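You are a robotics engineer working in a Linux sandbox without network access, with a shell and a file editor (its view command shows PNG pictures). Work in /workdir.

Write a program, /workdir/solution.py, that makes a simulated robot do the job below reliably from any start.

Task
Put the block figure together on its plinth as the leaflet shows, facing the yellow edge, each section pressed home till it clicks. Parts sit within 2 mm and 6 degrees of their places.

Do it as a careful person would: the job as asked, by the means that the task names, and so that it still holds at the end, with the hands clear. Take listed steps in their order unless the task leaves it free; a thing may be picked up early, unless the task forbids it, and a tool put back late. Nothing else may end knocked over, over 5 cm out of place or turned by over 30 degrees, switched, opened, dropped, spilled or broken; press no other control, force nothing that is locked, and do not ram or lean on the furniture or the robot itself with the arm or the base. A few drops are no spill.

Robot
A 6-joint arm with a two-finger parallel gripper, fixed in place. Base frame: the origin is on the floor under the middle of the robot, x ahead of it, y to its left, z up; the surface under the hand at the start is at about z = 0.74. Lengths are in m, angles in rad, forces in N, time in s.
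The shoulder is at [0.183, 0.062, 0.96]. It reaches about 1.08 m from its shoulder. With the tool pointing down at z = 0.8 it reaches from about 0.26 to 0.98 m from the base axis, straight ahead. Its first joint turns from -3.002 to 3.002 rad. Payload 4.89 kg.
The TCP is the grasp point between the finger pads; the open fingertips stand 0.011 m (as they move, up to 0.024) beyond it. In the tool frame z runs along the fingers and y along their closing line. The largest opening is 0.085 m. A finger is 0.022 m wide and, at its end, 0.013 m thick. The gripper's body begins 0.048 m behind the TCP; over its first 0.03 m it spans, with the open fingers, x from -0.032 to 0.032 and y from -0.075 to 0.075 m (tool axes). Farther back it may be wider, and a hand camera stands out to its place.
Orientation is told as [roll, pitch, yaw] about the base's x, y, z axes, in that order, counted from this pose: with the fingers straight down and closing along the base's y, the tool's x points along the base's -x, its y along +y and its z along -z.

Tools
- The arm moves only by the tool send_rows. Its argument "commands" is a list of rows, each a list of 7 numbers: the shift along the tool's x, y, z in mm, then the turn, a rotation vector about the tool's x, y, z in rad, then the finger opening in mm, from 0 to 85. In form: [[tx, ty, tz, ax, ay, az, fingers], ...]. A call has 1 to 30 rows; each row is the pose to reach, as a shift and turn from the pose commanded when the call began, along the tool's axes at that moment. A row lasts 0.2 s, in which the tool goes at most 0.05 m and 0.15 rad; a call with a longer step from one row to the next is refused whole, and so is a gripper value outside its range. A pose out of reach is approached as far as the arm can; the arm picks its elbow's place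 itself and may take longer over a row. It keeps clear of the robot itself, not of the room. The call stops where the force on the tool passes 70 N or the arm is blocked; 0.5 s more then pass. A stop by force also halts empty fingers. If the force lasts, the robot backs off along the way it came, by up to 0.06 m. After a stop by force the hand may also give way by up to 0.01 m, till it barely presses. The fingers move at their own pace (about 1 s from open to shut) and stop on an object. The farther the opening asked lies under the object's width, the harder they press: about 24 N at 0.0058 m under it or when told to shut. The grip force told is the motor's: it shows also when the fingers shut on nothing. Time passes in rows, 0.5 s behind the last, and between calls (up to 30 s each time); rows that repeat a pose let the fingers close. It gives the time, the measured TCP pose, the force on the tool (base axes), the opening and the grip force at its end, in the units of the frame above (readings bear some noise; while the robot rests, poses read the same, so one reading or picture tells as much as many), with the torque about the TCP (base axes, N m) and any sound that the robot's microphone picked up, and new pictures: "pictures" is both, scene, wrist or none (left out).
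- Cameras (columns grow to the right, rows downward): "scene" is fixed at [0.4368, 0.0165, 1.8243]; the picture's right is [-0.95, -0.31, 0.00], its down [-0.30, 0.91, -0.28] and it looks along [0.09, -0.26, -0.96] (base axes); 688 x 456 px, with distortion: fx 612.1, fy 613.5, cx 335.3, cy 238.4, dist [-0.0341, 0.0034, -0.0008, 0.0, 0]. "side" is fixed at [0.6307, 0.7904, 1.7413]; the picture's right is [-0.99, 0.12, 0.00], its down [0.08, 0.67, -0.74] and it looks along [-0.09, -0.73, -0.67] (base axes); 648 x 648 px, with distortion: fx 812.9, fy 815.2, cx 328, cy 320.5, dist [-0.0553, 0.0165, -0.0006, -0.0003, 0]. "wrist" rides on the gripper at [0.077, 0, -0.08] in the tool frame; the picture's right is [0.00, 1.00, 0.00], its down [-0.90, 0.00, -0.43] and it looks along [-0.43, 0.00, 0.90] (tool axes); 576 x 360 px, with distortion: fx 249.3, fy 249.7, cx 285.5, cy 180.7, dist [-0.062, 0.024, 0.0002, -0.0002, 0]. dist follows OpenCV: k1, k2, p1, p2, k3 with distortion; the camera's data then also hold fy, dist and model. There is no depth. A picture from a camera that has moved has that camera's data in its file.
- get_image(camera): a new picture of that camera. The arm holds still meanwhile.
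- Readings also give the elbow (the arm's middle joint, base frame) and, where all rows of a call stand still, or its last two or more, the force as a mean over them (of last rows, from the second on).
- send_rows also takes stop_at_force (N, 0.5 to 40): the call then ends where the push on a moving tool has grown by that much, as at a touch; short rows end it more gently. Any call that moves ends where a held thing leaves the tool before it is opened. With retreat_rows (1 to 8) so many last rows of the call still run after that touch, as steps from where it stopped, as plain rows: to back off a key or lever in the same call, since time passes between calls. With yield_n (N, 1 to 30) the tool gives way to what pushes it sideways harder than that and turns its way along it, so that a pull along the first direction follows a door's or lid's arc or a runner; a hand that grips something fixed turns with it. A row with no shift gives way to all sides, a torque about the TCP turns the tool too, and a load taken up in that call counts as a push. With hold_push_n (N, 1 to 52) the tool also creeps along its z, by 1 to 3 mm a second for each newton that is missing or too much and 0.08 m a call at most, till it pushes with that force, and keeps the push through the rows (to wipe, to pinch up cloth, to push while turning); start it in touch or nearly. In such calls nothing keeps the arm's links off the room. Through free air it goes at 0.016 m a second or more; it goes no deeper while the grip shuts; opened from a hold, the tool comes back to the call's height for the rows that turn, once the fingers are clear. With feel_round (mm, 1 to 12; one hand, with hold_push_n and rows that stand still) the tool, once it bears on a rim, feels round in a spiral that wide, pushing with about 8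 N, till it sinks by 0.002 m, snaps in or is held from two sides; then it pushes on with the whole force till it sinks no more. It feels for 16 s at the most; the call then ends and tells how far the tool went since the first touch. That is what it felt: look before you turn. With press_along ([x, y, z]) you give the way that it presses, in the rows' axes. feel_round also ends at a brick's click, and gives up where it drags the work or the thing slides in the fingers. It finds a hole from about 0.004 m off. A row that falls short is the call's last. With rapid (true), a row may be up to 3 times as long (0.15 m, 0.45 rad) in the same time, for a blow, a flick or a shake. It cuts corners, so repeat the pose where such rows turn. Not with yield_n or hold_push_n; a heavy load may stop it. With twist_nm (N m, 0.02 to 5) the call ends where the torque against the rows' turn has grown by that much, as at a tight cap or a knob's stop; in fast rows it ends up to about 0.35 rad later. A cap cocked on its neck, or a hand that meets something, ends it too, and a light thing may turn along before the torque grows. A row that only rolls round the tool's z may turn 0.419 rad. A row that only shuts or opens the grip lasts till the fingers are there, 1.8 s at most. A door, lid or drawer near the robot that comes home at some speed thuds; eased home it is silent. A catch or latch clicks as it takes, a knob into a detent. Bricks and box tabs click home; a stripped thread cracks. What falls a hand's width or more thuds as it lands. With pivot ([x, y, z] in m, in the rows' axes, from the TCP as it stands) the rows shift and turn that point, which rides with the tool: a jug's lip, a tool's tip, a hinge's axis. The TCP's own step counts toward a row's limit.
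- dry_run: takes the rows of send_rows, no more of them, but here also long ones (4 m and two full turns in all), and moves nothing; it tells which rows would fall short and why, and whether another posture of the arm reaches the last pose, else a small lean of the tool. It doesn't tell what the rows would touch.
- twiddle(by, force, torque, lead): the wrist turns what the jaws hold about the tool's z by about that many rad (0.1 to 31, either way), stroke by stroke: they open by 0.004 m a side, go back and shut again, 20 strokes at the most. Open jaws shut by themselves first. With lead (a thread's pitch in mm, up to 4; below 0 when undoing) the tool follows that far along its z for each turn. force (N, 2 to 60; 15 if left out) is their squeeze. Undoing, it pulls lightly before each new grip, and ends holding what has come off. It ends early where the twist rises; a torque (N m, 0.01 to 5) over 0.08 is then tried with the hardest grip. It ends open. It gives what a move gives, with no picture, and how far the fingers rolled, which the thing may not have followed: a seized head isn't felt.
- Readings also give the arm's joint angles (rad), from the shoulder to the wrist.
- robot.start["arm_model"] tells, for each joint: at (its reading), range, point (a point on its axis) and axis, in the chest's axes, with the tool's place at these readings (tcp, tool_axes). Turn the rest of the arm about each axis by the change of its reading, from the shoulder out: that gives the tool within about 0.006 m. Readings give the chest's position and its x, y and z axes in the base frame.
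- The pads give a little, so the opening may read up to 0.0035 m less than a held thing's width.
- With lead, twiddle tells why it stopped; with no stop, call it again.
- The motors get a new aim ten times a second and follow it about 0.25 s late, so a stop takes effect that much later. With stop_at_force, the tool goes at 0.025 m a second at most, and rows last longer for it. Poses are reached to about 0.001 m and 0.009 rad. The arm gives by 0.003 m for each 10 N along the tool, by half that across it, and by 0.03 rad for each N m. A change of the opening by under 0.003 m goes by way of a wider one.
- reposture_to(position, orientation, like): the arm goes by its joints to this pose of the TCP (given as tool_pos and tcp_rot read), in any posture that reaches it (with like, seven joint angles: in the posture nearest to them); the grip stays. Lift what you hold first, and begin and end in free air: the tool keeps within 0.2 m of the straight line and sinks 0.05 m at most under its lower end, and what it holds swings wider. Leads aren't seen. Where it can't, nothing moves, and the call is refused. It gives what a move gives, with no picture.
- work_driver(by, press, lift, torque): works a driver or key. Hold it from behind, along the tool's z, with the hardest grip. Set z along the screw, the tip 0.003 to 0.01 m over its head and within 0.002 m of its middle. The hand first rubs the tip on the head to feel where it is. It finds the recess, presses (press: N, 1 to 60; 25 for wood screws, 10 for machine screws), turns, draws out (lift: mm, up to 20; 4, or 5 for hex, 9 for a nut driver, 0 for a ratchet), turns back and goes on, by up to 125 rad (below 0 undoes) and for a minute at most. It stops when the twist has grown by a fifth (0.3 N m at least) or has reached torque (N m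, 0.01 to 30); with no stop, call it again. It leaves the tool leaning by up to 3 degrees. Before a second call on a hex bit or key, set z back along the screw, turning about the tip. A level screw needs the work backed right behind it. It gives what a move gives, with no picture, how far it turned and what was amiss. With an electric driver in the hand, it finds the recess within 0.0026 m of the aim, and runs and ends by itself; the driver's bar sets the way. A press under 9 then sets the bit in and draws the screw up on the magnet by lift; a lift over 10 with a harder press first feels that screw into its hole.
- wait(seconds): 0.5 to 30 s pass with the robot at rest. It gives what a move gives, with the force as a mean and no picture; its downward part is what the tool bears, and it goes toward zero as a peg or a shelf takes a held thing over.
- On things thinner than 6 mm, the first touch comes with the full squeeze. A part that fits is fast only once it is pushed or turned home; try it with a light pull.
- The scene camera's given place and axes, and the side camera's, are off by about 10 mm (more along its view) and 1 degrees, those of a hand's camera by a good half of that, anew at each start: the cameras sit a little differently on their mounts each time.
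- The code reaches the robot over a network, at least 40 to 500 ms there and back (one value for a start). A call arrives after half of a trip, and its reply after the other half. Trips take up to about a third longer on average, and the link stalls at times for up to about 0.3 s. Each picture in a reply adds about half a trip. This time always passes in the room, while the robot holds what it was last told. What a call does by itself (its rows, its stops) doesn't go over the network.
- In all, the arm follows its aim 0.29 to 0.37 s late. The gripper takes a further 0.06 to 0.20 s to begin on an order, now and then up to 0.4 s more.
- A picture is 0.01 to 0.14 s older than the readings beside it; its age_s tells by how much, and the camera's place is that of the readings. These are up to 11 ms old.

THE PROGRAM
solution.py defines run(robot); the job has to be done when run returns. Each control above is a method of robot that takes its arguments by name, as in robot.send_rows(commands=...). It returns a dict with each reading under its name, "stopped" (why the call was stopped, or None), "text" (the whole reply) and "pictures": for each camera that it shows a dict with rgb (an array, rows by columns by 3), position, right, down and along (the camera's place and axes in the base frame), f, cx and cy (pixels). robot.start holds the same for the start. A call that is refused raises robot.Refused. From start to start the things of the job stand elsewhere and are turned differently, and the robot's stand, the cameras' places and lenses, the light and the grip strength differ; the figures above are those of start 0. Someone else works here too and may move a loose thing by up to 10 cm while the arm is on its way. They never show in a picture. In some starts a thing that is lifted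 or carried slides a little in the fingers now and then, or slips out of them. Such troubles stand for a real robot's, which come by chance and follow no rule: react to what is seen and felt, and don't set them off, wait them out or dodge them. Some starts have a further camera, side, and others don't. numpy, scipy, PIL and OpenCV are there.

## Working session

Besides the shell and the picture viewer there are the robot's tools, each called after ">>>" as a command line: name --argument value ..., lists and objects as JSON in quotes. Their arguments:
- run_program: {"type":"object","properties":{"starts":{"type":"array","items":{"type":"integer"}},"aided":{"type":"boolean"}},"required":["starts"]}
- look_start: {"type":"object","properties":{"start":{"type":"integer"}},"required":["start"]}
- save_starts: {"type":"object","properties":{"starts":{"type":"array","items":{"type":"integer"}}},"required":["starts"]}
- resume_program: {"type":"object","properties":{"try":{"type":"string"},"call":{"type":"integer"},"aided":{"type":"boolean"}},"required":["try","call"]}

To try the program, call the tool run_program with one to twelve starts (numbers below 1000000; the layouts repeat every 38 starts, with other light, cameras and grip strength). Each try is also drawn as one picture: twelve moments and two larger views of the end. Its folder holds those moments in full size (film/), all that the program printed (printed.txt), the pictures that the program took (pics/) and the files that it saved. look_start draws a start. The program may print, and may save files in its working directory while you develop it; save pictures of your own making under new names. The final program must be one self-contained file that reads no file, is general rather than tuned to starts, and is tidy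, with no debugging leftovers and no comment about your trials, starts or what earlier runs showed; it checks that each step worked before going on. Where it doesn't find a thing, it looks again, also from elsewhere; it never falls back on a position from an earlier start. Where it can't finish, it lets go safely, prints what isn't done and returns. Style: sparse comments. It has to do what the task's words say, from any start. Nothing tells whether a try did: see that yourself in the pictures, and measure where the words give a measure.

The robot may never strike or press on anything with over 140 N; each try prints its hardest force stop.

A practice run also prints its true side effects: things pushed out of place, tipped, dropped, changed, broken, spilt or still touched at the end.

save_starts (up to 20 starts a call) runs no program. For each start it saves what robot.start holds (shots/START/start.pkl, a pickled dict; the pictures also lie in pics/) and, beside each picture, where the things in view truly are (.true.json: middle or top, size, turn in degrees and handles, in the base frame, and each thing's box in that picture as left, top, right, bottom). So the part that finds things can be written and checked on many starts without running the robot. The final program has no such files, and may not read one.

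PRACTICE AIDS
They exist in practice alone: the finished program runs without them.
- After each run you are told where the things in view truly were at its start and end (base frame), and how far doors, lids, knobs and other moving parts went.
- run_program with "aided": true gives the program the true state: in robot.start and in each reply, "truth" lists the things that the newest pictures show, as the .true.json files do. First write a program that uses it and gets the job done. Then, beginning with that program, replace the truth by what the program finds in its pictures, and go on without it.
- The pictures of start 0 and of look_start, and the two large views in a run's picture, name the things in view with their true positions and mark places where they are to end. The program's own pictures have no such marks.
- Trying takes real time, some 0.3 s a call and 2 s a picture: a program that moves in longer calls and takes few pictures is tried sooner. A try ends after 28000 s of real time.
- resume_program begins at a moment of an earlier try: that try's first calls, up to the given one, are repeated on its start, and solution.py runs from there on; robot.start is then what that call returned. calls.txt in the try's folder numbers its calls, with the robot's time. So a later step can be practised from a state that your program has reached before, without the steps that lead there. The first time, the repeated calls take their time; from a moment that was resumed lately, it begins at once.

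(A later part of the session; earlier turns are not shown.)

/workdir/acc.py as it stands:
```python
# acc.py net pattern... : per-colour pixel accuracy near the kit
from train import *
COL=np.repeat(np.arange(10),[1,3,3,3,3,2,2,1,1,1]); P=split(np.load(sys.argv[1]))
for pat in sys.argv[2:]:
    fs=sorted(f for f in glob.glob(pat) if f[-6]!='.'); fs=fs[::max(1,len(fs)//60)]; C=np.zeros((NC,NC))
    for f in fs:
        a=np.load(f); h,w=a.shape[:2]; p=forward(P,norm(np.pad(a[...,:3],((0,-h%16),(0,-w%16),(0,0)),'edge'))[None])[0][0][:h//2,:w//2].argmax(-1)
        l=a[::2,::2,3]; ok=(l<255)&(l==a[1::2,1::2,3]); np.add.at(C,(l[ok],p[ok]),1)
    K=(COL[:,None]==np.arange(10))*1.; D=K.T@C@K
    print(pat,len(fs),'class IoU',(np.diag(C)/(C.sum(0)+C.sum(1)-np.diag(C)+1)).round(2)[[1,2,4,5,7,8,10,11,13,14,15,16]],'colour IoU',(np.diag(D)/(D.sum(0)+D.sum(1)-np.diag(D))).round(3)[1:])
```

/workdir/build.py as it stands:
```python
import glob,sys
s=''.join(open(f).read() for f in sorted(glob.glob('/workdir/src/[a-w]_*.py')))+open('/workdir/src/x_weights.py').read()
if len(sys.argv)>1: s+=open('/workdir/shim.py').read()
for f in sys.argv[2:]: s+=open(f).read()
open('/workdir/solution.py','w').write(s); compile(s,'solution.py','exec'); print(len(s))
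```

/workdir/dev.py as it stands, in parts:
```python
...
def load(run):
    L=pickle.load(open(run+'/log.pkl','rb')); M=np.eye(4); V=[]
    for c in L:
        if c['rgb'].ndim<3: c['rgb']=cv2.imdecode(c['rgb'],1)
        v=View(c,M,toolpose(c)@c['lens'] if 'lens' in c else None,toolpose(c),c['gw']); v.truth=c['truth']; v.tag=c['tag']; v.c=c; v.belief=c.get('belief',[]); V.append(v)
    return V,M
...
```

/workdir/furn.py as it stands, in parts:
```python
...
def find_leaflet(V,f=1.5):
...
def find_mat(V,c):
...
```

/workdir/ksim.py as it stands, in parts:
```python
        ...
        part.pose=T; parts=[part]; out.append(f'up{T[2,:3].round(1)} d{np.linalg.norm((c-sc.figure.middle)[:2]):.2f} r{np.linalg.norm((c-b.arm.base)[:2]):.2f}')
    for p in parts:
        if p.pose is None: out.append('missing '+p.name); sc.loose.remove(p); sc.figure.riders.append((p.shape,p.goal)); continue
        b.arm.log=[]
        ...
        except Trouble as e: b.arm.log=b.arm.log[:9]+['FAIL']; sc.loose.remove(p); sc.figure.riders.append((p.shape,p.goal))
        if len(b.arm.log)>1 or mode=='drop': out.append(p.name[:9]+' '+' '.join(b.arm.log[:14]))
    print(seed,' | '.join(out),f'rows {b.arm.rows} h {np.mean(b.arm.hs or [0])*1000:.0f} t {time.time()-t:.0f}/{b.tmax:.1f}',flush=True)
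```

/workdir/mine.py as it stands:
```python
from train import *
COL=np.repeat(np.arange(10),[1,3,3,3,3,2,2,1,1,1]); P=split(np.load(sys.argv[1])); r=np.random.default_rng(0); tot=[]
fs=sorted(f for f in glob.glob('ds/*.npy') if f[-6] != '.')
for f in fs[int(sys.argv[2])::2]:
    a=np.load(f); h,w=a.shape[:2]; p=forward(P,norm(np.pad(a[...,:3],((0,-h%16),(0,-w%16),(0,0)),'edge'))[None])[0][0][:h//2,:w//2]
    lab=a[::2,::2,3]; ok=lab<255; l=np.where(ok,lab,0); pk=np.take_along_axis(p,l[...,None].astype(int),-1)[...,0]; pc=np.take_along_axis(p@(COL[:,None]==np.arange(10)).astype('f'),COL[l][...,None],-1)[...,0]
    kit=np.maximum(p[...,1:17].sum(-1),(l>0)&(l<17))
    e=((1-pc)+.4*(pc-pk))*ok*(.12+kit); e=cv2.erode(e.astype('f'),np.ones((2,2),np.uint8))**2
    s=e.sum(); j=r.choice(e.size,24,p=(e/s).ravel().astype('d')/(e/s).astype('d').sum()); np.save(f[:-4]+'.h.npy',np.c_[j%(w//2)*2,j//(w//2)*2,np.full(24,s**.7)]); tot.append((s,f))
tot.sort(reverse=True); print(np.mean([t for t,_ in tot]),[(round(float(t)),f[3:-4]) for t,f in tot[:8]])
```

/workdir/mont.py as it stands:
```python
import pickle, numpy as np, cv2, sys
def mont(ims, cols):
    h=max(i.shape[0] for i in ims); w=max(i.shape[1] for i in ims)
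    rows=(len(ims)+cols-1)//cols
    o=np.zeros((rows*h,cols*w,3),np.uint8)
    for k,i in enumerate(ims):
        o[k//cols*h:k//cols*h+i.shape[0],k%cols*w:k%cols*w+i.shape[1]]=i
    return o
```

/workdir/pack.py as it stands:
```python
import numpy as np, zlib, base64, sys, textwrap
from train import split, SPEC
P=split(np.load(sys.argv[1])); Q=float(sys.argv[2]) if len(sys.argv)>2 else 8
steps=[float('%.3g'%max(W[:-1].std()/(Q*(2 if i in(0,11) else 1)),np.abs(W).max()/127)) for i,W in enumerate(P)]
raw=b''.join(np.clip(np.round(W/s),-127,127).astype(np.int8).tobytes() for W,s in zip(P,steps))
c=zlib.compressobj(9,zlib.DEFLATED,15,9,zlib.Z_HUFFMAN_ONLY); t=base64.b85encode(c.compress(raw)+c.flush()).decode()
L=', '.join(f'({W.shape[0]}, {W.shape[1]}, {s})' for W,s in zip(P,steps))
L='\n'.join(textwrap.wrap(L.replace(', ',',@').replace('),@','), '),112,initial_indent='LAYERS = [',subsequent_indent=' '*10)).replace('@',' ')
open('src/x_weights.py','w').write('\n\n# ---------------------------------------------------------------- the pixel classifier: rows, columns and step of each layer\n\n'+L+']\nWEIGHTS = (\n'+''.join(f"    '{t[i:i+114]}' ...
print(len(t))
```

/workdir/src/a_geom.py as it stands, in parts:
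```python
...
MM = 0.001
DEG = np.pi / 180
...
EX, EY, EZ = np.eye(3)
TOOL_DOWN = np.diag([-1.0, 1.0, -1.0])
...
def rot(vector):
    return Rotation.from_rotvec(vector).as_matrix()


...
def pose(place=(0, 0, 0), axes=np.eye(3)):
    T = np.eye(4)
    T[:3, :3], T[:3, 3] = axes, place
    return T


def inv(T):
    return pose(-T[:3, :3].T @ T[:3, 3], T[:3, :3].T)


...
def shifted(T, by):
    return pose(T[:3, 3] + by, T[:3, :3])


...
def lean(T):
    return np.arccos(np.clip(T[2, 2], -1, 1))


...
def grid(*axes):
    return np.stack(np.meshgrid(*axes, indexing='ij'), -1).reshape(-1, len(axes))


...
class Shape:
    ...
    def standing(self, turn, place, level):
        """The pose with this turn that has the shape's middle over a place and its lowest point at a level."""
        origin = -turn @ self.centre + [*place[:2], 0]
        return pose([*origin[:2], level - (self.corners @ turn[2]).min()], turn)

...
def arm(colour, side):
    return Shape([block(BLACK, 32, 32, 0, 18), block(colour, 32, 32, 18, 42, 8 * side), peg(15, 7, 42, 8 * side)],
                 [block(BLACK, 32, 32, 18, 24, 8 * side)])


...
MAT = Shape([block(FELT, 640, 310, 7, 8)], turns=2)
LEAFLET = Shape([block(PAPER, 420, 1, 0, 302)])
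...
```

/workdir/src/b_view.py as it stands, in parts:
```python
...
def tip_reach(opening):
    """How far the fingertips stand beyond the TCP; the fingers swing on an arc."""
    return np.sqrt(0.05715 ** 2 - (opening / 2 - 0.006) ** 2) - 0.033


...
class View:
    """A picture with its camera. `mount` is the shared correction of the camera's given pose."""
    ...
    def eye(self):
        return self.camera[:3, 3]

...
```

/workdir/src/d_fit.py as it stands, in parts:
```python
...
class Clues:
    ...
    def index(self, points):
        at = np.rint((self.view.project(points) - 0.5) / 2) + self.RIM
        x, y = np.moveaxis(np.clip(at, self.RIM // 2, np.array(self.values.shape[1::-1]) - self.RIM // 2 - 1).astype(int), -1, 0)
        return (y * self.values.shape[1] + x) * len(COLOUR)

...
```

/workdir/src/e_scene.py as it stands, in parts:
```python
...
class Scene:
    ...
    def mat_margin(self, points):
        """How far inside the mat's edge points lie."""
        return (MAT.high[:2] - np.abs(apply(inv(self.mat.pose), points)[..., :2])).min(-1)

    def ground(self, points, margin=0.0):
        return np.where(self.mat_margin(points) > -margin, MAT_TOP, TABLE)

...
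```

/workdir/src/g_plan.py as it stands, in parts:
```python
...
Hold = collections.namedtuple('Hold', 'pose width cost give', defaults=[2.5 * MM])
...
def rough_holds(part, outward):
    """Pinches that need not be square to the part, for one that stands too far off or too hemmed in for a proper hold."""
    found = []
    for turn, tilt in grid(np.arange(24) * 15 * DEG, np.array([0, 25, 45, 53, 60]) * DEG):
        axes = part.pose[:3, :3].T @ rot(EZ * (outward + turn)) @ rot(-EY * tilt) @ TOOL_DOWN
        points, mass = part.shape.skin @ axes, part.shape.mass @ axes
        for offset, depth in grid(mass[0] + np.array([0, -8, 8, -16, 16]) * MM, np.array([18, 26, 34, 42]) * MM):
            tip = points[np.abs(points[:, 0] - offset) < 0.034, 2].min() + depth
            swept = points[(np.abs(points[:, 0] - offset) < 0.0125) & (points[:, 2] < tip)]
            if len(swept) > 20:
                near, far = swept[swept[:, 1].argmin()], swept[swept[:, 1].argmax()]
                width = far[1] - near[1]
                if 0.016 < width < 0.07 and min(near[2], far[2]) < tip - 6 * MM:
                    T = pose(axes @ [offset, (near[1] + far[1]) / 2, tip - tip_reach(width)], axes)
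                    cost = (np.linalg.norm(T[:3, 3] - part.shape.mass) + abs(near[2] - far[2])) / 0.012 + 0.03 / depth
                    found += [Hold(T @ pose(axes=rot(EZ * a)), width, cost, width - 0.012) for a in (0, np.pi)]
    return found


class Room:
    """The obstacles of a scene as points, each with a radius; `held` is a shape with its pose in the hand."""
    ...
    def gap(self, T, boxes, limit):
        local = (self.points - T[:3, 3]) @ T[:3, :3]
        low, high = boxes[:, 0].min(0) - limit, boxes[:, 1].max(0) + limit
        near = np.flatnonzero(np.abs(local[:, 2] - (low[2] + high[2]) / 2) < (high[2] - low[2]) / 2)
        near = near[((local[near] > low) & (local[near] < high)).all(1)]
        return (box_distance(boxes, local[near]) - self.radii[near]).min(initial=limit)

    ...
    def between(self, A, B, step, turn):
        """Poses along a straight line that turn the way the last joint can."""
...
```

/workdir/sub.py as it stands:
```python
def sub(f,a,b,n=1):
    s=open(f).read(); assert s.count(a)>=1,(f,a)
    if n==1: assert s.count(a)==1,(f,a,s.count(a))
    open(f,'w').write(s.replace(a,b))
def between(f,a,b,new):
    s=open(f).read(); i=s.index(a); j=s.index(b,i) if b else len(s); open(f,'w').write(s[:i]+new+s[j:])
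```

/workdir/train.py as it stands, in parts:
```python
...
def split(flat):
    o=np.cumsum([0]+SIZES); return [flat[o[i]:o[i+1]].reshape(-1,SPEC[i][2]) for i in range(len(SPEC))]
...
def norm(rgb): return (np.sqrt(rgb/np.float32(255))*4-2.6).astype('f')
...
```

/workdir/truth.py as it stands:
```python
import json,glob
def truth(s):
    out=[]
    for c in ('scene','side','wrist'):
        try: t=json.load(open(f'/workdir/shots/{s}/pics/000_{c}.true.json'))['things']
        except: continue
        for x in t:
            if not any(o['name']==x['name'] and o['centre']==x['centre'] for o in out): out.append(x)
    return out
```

```bash
cd /workdir; export OPENBLAS_NUM_THREADS=1 MALLOC_TRIM_THRESHOLD_=1000000000 MALLOC_MMAP_THRESHOLD_=33554432 MALLOC_TOP_PAD_=67108864; python3 - <<'E'
from sub import *
sub('ksim.py',"    for p in parts:\n        if p.pose is None: out","""    if mode=='move':
        ok=[p for p in parts if p.pose is not None]; far=max(ok,key=lambda p:np.linalg.norm(p.middle-b.arm.base)); part=far if seed%2 else ok[rng.integers(len(ok))]; k=parts.index(part)
        for p in parts[:k]: sc.loose.remove(p); sc.figure.riders.append((p.shape,p.goal))
        room=Room(sc,b.arm,part)
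        for _ in range(300):
            c=part.middle+rot(EZ*rng.random()*6.3)@EX*rng.uniform(.06,.1)
            T=part.shape.standing(part.pose[:3,:3],c,float(sc.ground(c,.01)))
            if room.gap(shifted(T,EZ*.003),part.shape.boxes,.02)>.002 and (inv(sc.mat.pose)@T)[1,3]>-.19: break
        part.pose=T; parts=[part]; out.append(f'lean{lean(T)/DEG:.0f} d{np.linalg.norm((c-sc.figure.middle)[:2]):.2f} r{np.linalg.norm((c-b.arm.base)[:2]):.2f} m{sc.mat_margin(c):.2f}')
    for p in parts:
        if p.pose is None: out""")
sub('ksim.py',"if len(b.arm.log)>1 or mode=='drop'","if len(b.arm.log)>1 or mode!='full'")
E
timeout 570 python3 ksim.py move 0 152 2>&1 | cut -c1-170 > k2.txt; grep -c . k2.txt; grep -E 'FAIL|NOWAY|NOHOLD|UNREACH|Error' k2.txt; cat lab19.log | cut -c1-150
```

```text
152
5 lean0 d0.43 r0.94 m-0.06 | brow sect NOHOLD brow s:y25 >0 y0 rows 197 h 70 t 4/1.1
23 lean0 d0.43 r1.08 m-0.06 | brow sect NOHOLD NOHOLD NOHOLD NOHOLD NOHOLD NOHOLD NOHOLD NOHOLD NOHOLD FAIL rows 15 h 0 t 21/0.1
27 lean0 d0.41 r1.08 m-0.06 | brow sect NOHOLD NOHOLD NOHOLD NOHOLD NOHOLD NOHOLD NOHOLD NOHOLD NOHOLD FAIL rows 15 h 0 t 20/0.1
29 lean0 d0.43 r1.06 m-0.06 | brow sect NOHOLD NOHOLD NOHOLD NOHOLD NOHOLD NOHOLD NOHOLD NOHOLD NOHOLD FAIL rows 21 h 0 t 19/0.1
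41 lean90 d0.48 r1.06 m-0.11 | red-sleev NOHOLD red-sl:z53 >90 x60 >0 y15 rows 284 h 59 t 7/0.7
53 lean0 d0.47 r1.07 m-0.08 | brow sect NOHOLD brow s:x45 >0 y0 rows 194 h 90 t 4/0.9
65 lean0 d0.40 r1.06 m-0.04 | brow sect NOHOLD NOHOLD NOHOLD NOHOLD NOHOLD NOHOLD NOHOLD NOHOLD NOHOLD FAIL rows 15 h 0 t 18/0.1
67 lean0 d0.31 r0.93 m0.03 | brow sect NOHOLD brow s:y25 >0 y0 rows 202 h 106 t 8/4.4
93 lean0 d0.43 r1.06 m-0.04 | brow sect NOHOLD brow s:y45 >0 y0 rows 193 h 85 t 5/1.4
103 lean0 d0.31 r0.95 m0.01 | brow sect NOHOLD brow s:y25 >0 y0 rows 169 h 95 t 3/0.8
105 lean0 d0.28 r0.96 m0.04 | brow sect NOHOLD brow s:y25 >0 y0 rows 196 h 97 t 5/1.3
119 lean0 d0.43 r0.96 m-0.04 | brow sect NOHOLD brow s:y25 >0 y0 rows 196 h 72 t 4/1.4
129 lean0 d0.45 r1.07 m-0.08 | brow sect NOHOLD brow s:y45 >0 y0 rows 180 h 65 t 3/0.7
135 lean0 d0.47 r1.07 m-0.10 | belly sec NOHOLD NOHOLD NOHOLD NOHOLD NOHOLD NOHOLD NOHOLD NOHOLD NOHOLD FAIL rows 22 h 0 t 16/0.1
137 lean0 d0.42 r1.11 m-0.04 | brow sect NOHOLD NOHOLD NOHOLD NOHOLD NOHOLD NOHOLD NOHOLD NOHOLD NOHOLD FAIL rows 15 h 0 t 15/0.1
141 lean0 d0.33 r1.01 m-0.04 | brow sect NOHOLD brow s:y25 >0 y0 rows 179 h 77 t 3/0.8
017_start71 117 dM [-0.1  0.1  0.1] [ 0.03 -0.01  0.04] off [-0.   0.1  0. ] [ 0.  0. -0.] [] 57
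019_start141 129 dM [ 0.1 -0.1  0.1] [-0.01 -0.04  0.03] off [ 0.   0.2 -0. ] [ 0.  0. -0.] [] 64
019_start142 135 dM [0.1 0.  0.2] [-0.01  0.01  0.02] off [-0.   0.3 -0. ] [ 0.  -0.1 -0. ] [] 70
019_start143 133 dM [-0.1 -0.1  0.2] [-0.04  0.04 -0.01] off [-0.1  0.1  0. ] [-0.   0.1 -0. ] [] 62
019_start144 119 dM [-0.2 -0.1  0.4] [-0.03  0.03 -0.  ] off [ 0.1  0.2 -0. ] [-0.2 -0.1  0. ] [('neck sect', 2, 1)] 58
019_start149 127 dM [ 0.   0.4 -0. ] [ 0.05  0.   -0.02] off [-0.   0.2  0. ] [ 0. -0. -0.] [] 62
019_start151 129 dM [-0.2 -0.   0.1] [-0.01  0.04 -0.02] off [ 0.   0.1 -0. ] [ 0.   0.1 -0. ] [] 64
019_start155 127 dM [ 0.1 -0.2 -0.1] [-0.05 -0.02 -0.02] off [-0.1  0.2  0. ] [ 0. -0. -0.] [] 63
019_start156 118 dM [-0.1  0.   0.1] [-0.01  0.04 -0.  ] off [ 0.2  0.  -0. ] [-0.2 -0.   0. ] [] 57
```

```bash
cd /workdir; export OPENBLAS_NUM_THREADS=1 MALLOC_TRIM_THRESHOLD_=1000000000 MALLOC_MMAP_THRESHOLD_=33554432 MALLOC_TOP_PAD_=67108864; python3 - <<'E'
from sub import *
between('src/g_plan.py',"def rough_holds(","class Room:",'''def rough_holds(part, outward):
    """Pinches that need not be square to the part, for one that stands too far off or too hemmed in for a proper hold."""
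    found = []
    for turn, tilt in grid(np.arange(24) * 15 * DEG, np.array([0, 25, 37, 45, 53]) * DEG):
        axes = part.pose[:3, :3].T @ rot(EZ * (outward + turn)) @ rot(-EY * tilt) @ TOOL_DOWN
        points = part.shape.skin @ axes
        for offset in np.arange(points[:, 0].min(), points[:, 0].max(), 4 * MM):
            band = points[np.abs(points[:, 0] - offset) < 0.0125]
            tips = band[:, 2].min() + np.array([9, 14, 20, 28, 38]) * MM
            for tip in tips[tips < points[np.abs(points[:, 0] - offset) < 0.034, 2].min() + 0.05]:
                swept = band[band[:, 2] < tip + MM]
                low, high = swept[:, 1].min(), swept[:, 1].max()
                pads = swept[(swept[:, 2] < tip - 2 * MM) & (np.abs(swept[:, 0] - offset) < 9 * MM)]
                near, far = pads[pads[:, 1] < low + MM], pads[pads[:, 1] > high - MM]
                if 0.012 < high - low < 0.07 and len(near) + len(far) > 2:
                    T = pose(axes @ [offset, (low + high) / 2, tip - tip_reach(high - low)], axes)
                    lever = np.linalg.norm(np.r_[near, far].mean(0) - part.shape.mass @ axes - [0, 0, 0])
                    cost = lever / 0.02 + 4 / (1 + len(near)) + 4 / (1 + len(far)) + 0.04 / (tip - band[:, 2].min())
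                    found += [Hold(T @ pose(axes=rot(EZ * a)), high - low, cost, high - low - 0.01) for a in (0, np.pi)]
    return found


''')
E
for s in 23 27 29 65 135 137 5 41 53 93 141; do python3 ksim.py move $s $((s+1)) 2>&1 | cut -c1-170; done
```

```text
23 lean0 d0.43 r1.08 m-0.06 | brow sect NOHOLD NOHOLD NOHOLD NOHOLD NOHOLD NOHOLD NOHOLD NOHOLD NOHOLD FAIL rows 15 h 0 t 28/0.1
27 lean0 d0.41 r1.08 m-0.06 | brow sect NOHOLD NOHOLD NOHOLD NOHOLD NOHOLD NOHOLD NOHOLD NOHOLD NOHOLD FAIL rows 15 h 0 t 26/0.0
29 lean0 d0.43 r1.06 m-0.06 | brow sect NOHOLD NOHOLD NOHOLD NOHOLD NOHOLD NOHOLD NOHOLD NOHOLD NOHOLD FAIL rows 21 h 0 t 30/0.1
65 lean0 d0.40 r1.06 m-0.04 | brow sect NOHOLD NOHOLD NOHOLD NOHOLD NOHOLD NOHOLD NOHOLD NOHOLD NOHOLD FAIL rows 15 h 0 t 28/0.1
135 lean0 d0.47 r1.07 m-0.10 | belly sec NOHOLD NOHOLD NOHOLD NOHOLD NOHOLD NOHOLD NOHOLD NOHOLD NOHOLD FAIL rows 22 h 0 t 23/0.1
137 lean0 d0.42 r1.11 m-0.04 | brow sect NOHOLD NOHOLD NOHOLD NOHOLD NOHOLD NOHOLD NOHOLD NOHOLD NOHOLD FAIL rows 15 h 0 t 31/0.1
5 lean0 d0.43 r0.94 m-0.06 | brow sect NOHOLD brow s:y37 >0 y0 rows 200 h 70 t 6/1.5
41 lean90 d0.48 r1.06 m-0.11 | red-sleev NOHOLD red-sl:x37 >18 y0 rows 189 h 85 t 7/2.5
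53 lean0 d0.47 r1.07 m-0.08 | brow sect NOHOLD brow s:y37 >0 y0 rows 196 h 91 t 6/0.7
93 lean0 d0.43 r1.06 m-0.04 | brow sect NOHOLD brow s:y37 >0 y0 rows 197 h 75 t 7/1.1
141 lean0 d0.33 r1.01 m-0.04 | brow sect NOHOLD brow s:y25 >0 y0 rows 162 h 89 t 4/0.6
```

```bash
cd /workdir; export OPENBLAS_NUM_THREADS=1 MALLOC_TRIM_THRESHOLD_=1000000000 MALLOC_MMAP_THRESHOLD_=33554432 MALLOC_TOP_PAD_=67108864; python3 - <<'E'
from sub import *
s=open('good_018.py').read(); old=s[s.index('def rough_holds('):s.index('class Room:')]
between('src/g_plan.py',"def rough_holds(","class Room:",old.replace("[0, 25, 45, 53, 60]","[0, 25, 37, 45, 53]"))
E
python3 build.py; diff <(cut -c1-160 solution.py) <(cut -c1-160 good_018.py) | head -50; mkdir -p hold; mv ds/019_start15[156]* hold/; (python3 mine.py net4.npy 0 > m0.log 2>&1 &); timeout 560 python3 mine.py net4.npy 1; cat m0.log
```

```text
232903
1002c1002
<     for turn, tilt in grid(np.arange(24) * 15 * DEG, np.array([0, 25, 37, 45, 53]) * DEG):
---
>     for turn, tilt in grid(np.arange(24) * 15 * DEG, np.array([0, 25, 45, 53, 60]) * DEG):
1171c1171
<         def fits(T, floor):
---
>         def fits(T):
1174c1174
<             floor = min(floor, *(f - 9 * MM + 0.4 * d for f, d in zip(floors, away)))
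---
>             floor = min(0.06 if self.held is None else 0.028, *(f - 9 * MM + 0.4 * d for f, d in zip(floors, away)))
1177c1177
<         def clear(A, B, floor=0.014):
---
>         def clear(A, B):
1181c1181
<             return all(fits(poses[k], floor) for k in sorted(range(len(poses)), key=lambda k: (len(poses) - 1 - k) % 4))
---
>             return all(fits(poses[k]) for k in sorted(range(len(poses)), key=lambda k: (len(poses) - 1 - k) % 4))
1204,1210c1204,1208
<         options = options[np.argsort(costs, kind='stable')]
<         for lowest in (0, max(start[2, 3], goal[2, 3]), levels.max()):
<             ways = ((porch(0, int(i), level), porch(1, int(j), level)) for i, j, level in options if level >= lowest)
<             for out, back in itertools.islice(filter(all, ways), 300):
<                 if clear(out[-1], back[-1], 0.06 if self.held is None else 0.028):
<                     way = out + back[::-1]
<                     return [B for A, B in zip([None] + way, way) if A is None or not np.allclose(A, B, atol=1e-4)]
---
>         ways = ((porch(0, int(i), level), porch(1, int(j), level)) for i, j, level in options[np.argsort(costs, kind='stable')])
>         for out, back in itertools.islice(filter(all, ways), 500):
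>             if clear(out[-1], back[-1]):
>                 way = out + back[::-1]
>                 return [B for A, B in zip([None] + way, way) if A is None or not np.allclose(A, B, atol=1e-4)]
144.50688 [(4470, '019_start143_93'), (3606, '011_start2_80'), (2348, '017_start101_41'), (2152, '017_start59_86'), (1410, '015_start93_109'), (1410, '017_start101_81'), (1270, '013_start28_11'), (1223, '016_start86_122')]
143.85016 [(2854, '019_start143_124'), (2673, '019_start142_107'), (2349, '017_start101_46'), (1773, '015_start93_108'), (1771, '015_start87_75'), (1722, '019_start142_62'), (1663, '013_start28_14'), (1610, '012_start13_10')]
```

```bash
cd /workdir; export OPENBLAS_NUM_THREADS=1; cat see.py; python3 see.py 019_start143_93 011_start2_80 017_start101_41 017_start59_86 019_start143_124 019_start142_107
```

```text
# see.py name i j k ... : picture, label, net
from dev import *
import label
ims=[]
for a in sys.argv[1:]:
    x=np.load(f'ds/{a}.npy'); rgb=np.ascontiguousarray(x[...,:3]); lab=x[...,3]
    ims.append(np.hstack([rgb[...,::-1],(label.PAL[lab]*.7+rgb[...,::-1]*.3).astype(np.uint8),cv2.resize(label.PAL[classify(rgb).argmax(-1)],None,fx=2,fy=2,interpolation=0)]))
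cv2.imwrite('v/a.png',np.vstack(ims))
```

View /workdir/v/a.png

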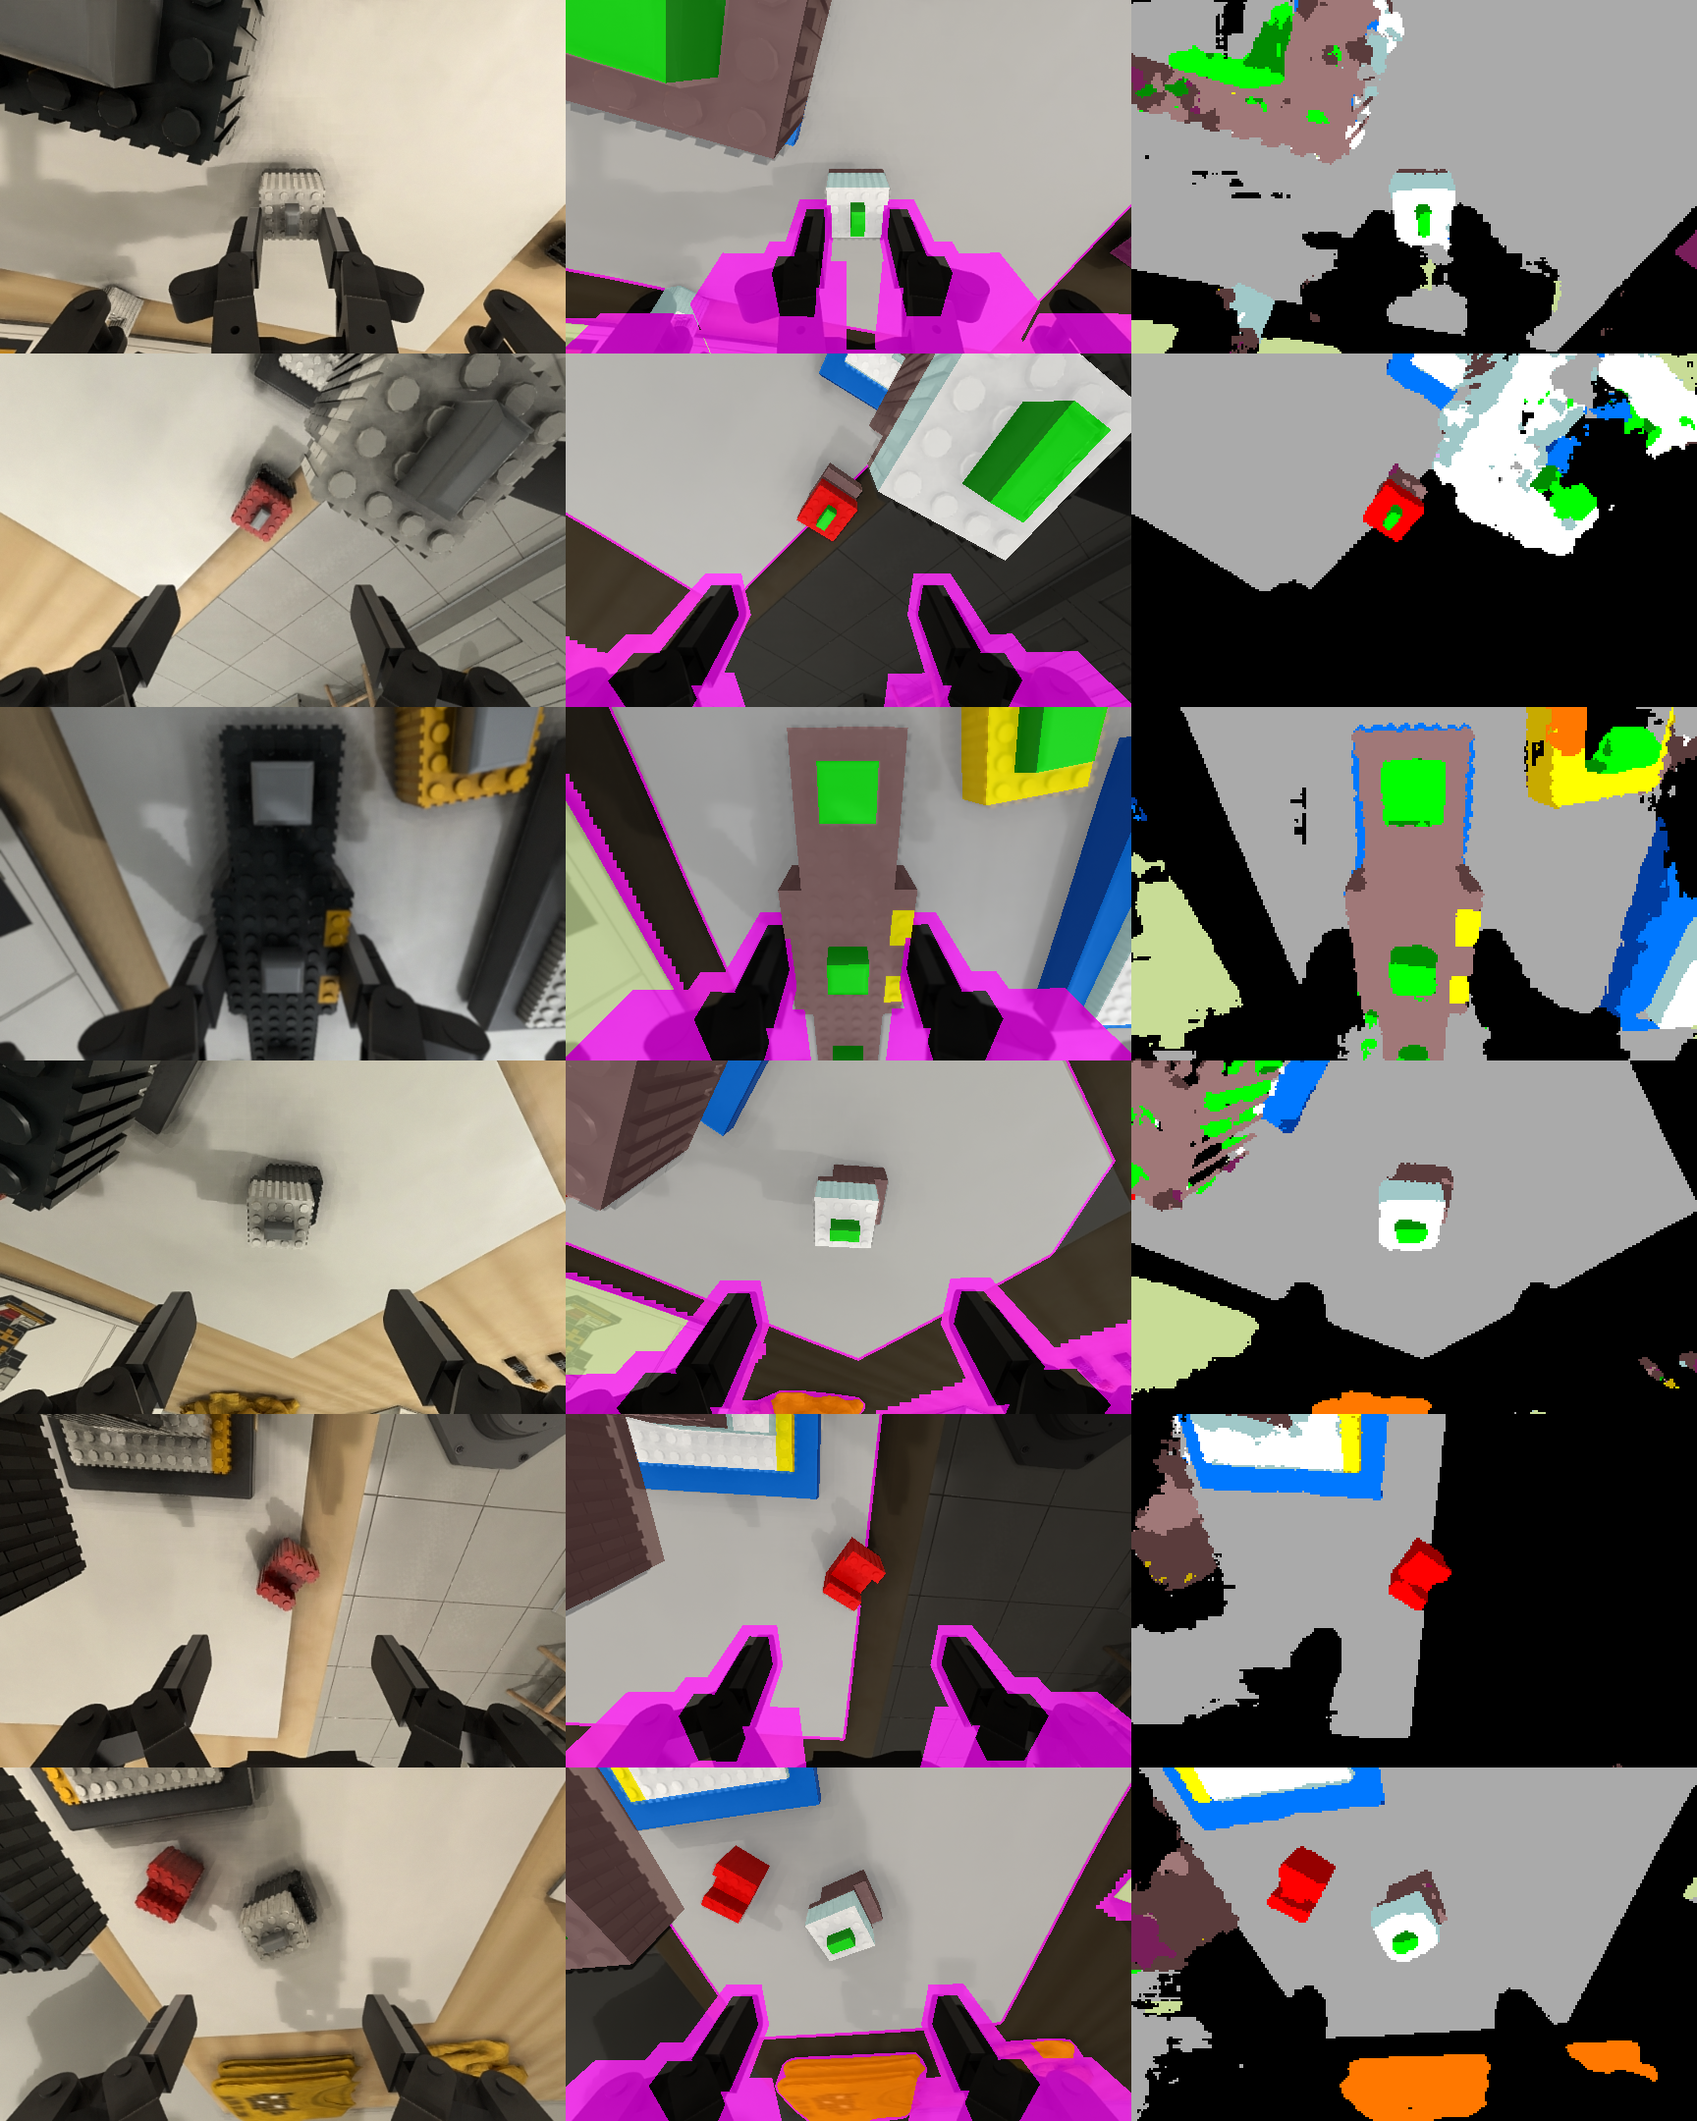

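```bash
cd /workdir; export OPENBLAS_NUM_THREADS=1 MALLOC_TRIM_THRESHOLD_=1000000000 MALLOC_MMAP_THRESHOLD_=33554432 MALLOC_TOP_PAD_=67108864; sed -n '/^class Data/,/def one/p' train.py | cut -c1-260; DECAY=.7 python3 train.py net4.npy net5.npy 5400 0.0018 'ds/scene*.npy=1' 'ds/01[4-9]*.npy=1.2' 'ds/*.npy=1' > tr5.log 2>&1; tail -2 tr5.log
```

```text
class Data:
    def __init__(s,pats,seed):
        s.f=[];pw=[]
        for pat,w in pats:
            fs=sorted(f for f in glob.glob(pat) if f[-6]!='.' and f not in s.f); s.f+=fs; pw+=[w]*len(fs)
        s.T=[]
        for e in 'ch':
            C=[np.load(f[:-3]+e+'.npy') if os.path.exists(f[:-3]+e+'.npy') else np.zeros((0,3)) for f in s.f]; C=np.concatenate([np.c_[c,np.full(len(c),i)] for i,c in enumerate(C)])
            cum=np.cumsum(C[:,2]*np.array(pw)[C[:,3].astype(int)]); s.T.append((C,cum/cum[-1]))
        s.r=np.random.default_rng(seed); s.pw=np.cumsum(pw)/np.sum(pw)
    def one(s,S=112):
Still running in the background as job /tmp/bash_jobs.1000/73d552024fd1 (pid 2828).
```

```bash
cd /workdir; sleep 575; tail -2 tr5.log
```

```text
11216 1950 0.2766
14058 2220 0.269
```

```bash
sleep 578
```

```text
(no output)
```

```bash
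sleep 578
```

```text
(no output)
```

```bash
sleep 578
```

```text
(no output)
```

```bash
sleep 578
```

```text
(no output)
```

```bash
cd /workdir; sleep 570; tail -2 tr5.log
```

```text
37278 4920 0.2038
39194 5190 0.1964
```

```bash
cd /workdir; export OPENBLAS_NUM_THREADS=1 MALLOC_TRIM_THRESHOLD_=1000000000 MALLOC_MMAP_THRESHOLD_=33554432 MALLOC_TOP_PAD_=67108864; tail -1 tr5.log; (python3 acc.py net4.npy 'hold/*151*.npy' 'hold/*155*.npy' 'hold/*156*.npy' 'ds/scene*.npy' > a3.txt &) ; python3 acc.py net5.npy 'hold/*151*.npy' 'hold/*155*.npy' 'hold/*156*.npy' 'ds/scene*.npy'; sleep 4; echo; cat a3.txt
```

```text
done 40864
hold/*151*.npy 65 class IoU [0.92 0.8  0.92 0.79 0.76 0.85 0.91 0.76 0.91 0.79 0.91 0.83] colour IoU [0.921 0.927 0.949 0.908 0.923 0.925 0.965 0.964 0.991]
hold/*155*.npy 64 class IoU [0.94 0.8  0.91 0.82 0.84 0.87 0.91 0.78 0.91 0.82 0.93 0.82] colour IoU [0.933 0.953 0.945 0.939 0.93  0.948 0.947 0.967 0.989]
hold/*156*.npy 118 class IoU [0.92 0.82 0.92 0.79 0.87 0.87 0.91 0.76 0.91 0.8  0.92 0.83] colour IoU [0.937 0.945 0.958 0.916 0.927 0.926 0.943 0.96  0.977]
ds/scene*.npy 38 class IoU [0.81 0.22 0.86 0.29 0.66 0.36 0.8  0.08 0.54 0.05 0.66 0.  ] colour IoU [0.795 0.905 0.907 0.671 0.497 0.604 0.71  0.951 0.993]

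hold/*151*.npy 65 class IoU [0.9  0.73 0.89 0.75 0.73 0.82 0.89 0.71 0.88 0.75 0.89 0.79] colour IoU [0.89  0.917 0.939 0.896 0.893 0.908 0.966 0.965 0.988]
hold/*155*.npy 64 class IoU [0.92 0.77 0.9  0.78 0.81 0.84 0.89 0.72 0.89 0.78 0.9  0.75] colour IoU [0.925 0.949 0.94  0.925 0.921 0.926 0.943 0.969 0.993]
hold/*156*.npy 118 class IoU [0.91 0.78 0.9  0.76 0.85 0.84 0.89 0.7  0.9  0.76 0.9  0.78] colour IoU [0.924 0.937 0.95  0.907 0.915 0.908 0.948 0.959 0.989]
ds/scene*.npy 38 class IoU [0.84 0.22 0.84 0.27 0.69 0.33 0.87 0.18 0.74 0.09 0.77 0.  ] colour IoU [0.865 0.904 0.901 0.844 0.782 0.787 0.706 0.967 0.994]
```

```bash
cd /workdir; export OPENBLAS_NUM_THREADS=1; python3 pack.py net5.npy; python3 build.py; cat > t4.py <<'E'
from dev import *
out=[]
for d in sorted(glob.glob('shots/*'),key=lambda d:int(d.split('/')[1])):
    s=int(d.split('/')[1]); st=pickle.load(open(d+'/start.pkl','rb')); sc=Scene(); v=View(st['pictures']['scene'],np.eye(4)); ok=sc.find_mat([v]); sc.find_leaflet([v])
    _,mat,leaf=pickle.load(open(f'fits/scene{s%38}.pkl','rb')); a=MAT.gap(mat,sc.mat.pose); b=LEAFLET.gap(leaf,sc.leaflet.pose)
    out.append((s,ok,round(a[0]*1000),round(a[1]/DEG,1),round(b[0]*1000),round(b[1]/DEG,1)))
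A=np.array(out,float); print(len(A),A[:,1].min(),np.percentile(A[:,2:],[50,90,100],axis=0)); print([o for o in out if o[2]>45 or o[3]>3 or o[4]>55 or o[5]>5])
E
python3 t4.py
```

```text
138550
231780
38 1.0 [[14.5   0.9  14.    0.7 ]
 [31.2   2.06 25.    1.63]
 [49.    3.2  34.    5.1 ]]
[(9, np.True_, 49, np.float64(0.4), 34, np.float64(0.3)), (17, np.True_, 28, np.float64(3.2), 24, np.float64(0.8)), (20, np.True_, 24, np.float64(0.0), 7, np.float64(5.1))]
```

>>> save_starts --starts '[500,501,502,503,504,505,506,507,508,509,510,511,512,513,514,515,516,517,518,519]'

```text
shots/500: start.pkl, pics/000_scene.true.json, pics/000_wrist.true.json, pics/000_side.true.json
shots/501: start.pkl, pics/000_scene.true.json, pics/000_wrist.true.json, pics/000_side.true.json
shots/502: start.pkl, pics/000_scene.true.json, pics/000_wrist.true.json, pics/000_side.true.json
shots/503: start.pkl, pics/000_scene.true.json, pics/000_wrist.true.json, pics/000_side.true.json
shots/504: start.pkl, pics/000_scene.true.json, pics/000_wrist.true.json, pics/000_side.true.json
shots/505: start.pkl, pics/000_scene.true.json, pics/000_wrist.true.json, pics/000_side.true.json
shots/506: start.pkl, pics/000_scene.true.json, pics/000_wrist.true.json, pics/000_side.true.json
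shots/507: start.pkl, pics/000_scene.true.json, pics/000_wrist.true.json, pics/000_side.true.json
shots/508: start.pkl, pics/000_scene.true.json, pics/000_wrist.true.json, pics/000_side.true.json
shots/509: start.pkl, pics/000_scene.true.json, pics/000_wrist.true.json, pics/000_side.true.json
shots/510: start.pkl, pics/000_scene.true.json, pics/000_wrist.true.json, pics/000_side.true.json
shots/511: start.pkl, pics/000_scene.true.json, pics/000_wrist.true.json, pics/000_side.true.json
shots/512: start.pkl, pics/000_scene.true.json, pics/000_wrist.true.json, pics/000_side.true.json
shots/513: start.pkl, pics/000_scene.true.json, pics/000_wrist.true.json, pics/000_side.true.json
shots/514: start.pkl, pics/000_scene.true.json, pics/000_wrist.true.json, pics/000_side.true.json
shots/515: start.pkl, pics/000_scene.true.json, pics/000_wrist.true.json, pics/000_side.true.json
shots/516: start.pkl, pics/000_scene.true.json, pics/000_wrist.true.json, pics/000_side.true.json
shots/517: start.pkl, pics/000_scene.true.json, pics/000_wrist.true.json, pics/000_side.true.json
shots/518: start.pkl, pics/000_scene.true.json, pics/000_wrist.true.json, pics/000_side.true.json
shots/519: start.pkl, pics/000_scene.true.json, pics/000_wrist.true.json, pics/000_side.true.json
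```

```bash
cd /workdir; export OPENBLAS_NUM_THREADS=1; sed -i "s#glob.glob('shots/\*')#glob.glob('shots/5??')#" t4.py; python3 t4.py; cat > t5.py <<'E'
from dev import *
for run in sorted(glob.glob('runs/01[1-9]*')):
    try: L=pickle.load(open(run+'/log.pkl','rb'))
    except Exception: continue
    s=int(run.split('start')[1]); _,mat,leaf=pickle.load(open(f'fits/scene{s%38}.pkl','rb'))
    if 'mat' not in L[0]: continue
    print(s,*[f"{round(S.gap(T,c[k])[0]*1000)}" for c in (L[0],L[-1]) for S,T,k in ((MAT,mat,'mat'),(LEAFLET,leaf,'leaflet'))],end=' | ')
E
python3 t5.py
```

```text
20 1.0 [[15.    0.7  18.5   0.45]
 [33.5   1.91 30.1   1.15]
 [40.    3.2  33.    2.9 ]]
[(511, np.True_, 11, np.float64(3.2), 5, np.float64(1.1))]
1 25 17 2 3 | 7 16 16 2 1 | 9 42 35 3 3 | 12 0 1 0 1 | 13 1 2 1 2 | 16 1 3 1 3 | 19 1 0 1 0 | 20 1 1 1 1 | 22 0 2 0 2 | 23 1 2 1 2 | 24 0 2 0 2 | 28 0 1 0 1 | 30 0 5 0 5 | 31 1 5 1 5 | 34 1 2 1 2 | 76 10 6 2 3 | 82 31 29 4 5 | 84 23 20 1 4 | 87 31 25 19 6 | 91 18 10 3 2 | 93 19 25 3 2 | 86 18 11 2 2 | 87 31 25 23 4 | 93 19 25 2 2 | 86 13 13 2 2 | 101 17 26 2 2 | 102 62 52 83 4 | 52 16 17 1 3 | 56 17 14 3 2 | 59 3 11 1 2 | 71 21 30 1 4 | 141 17 23 2 3 | 142 32 20 2 3 | 143 22 14 1 3 | 144 14 18 1 2 | 149 33 26 2 3 | 151 23 12 1 3 | 155 7 12 1 3 | 156 16 20 2 3 | 
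```

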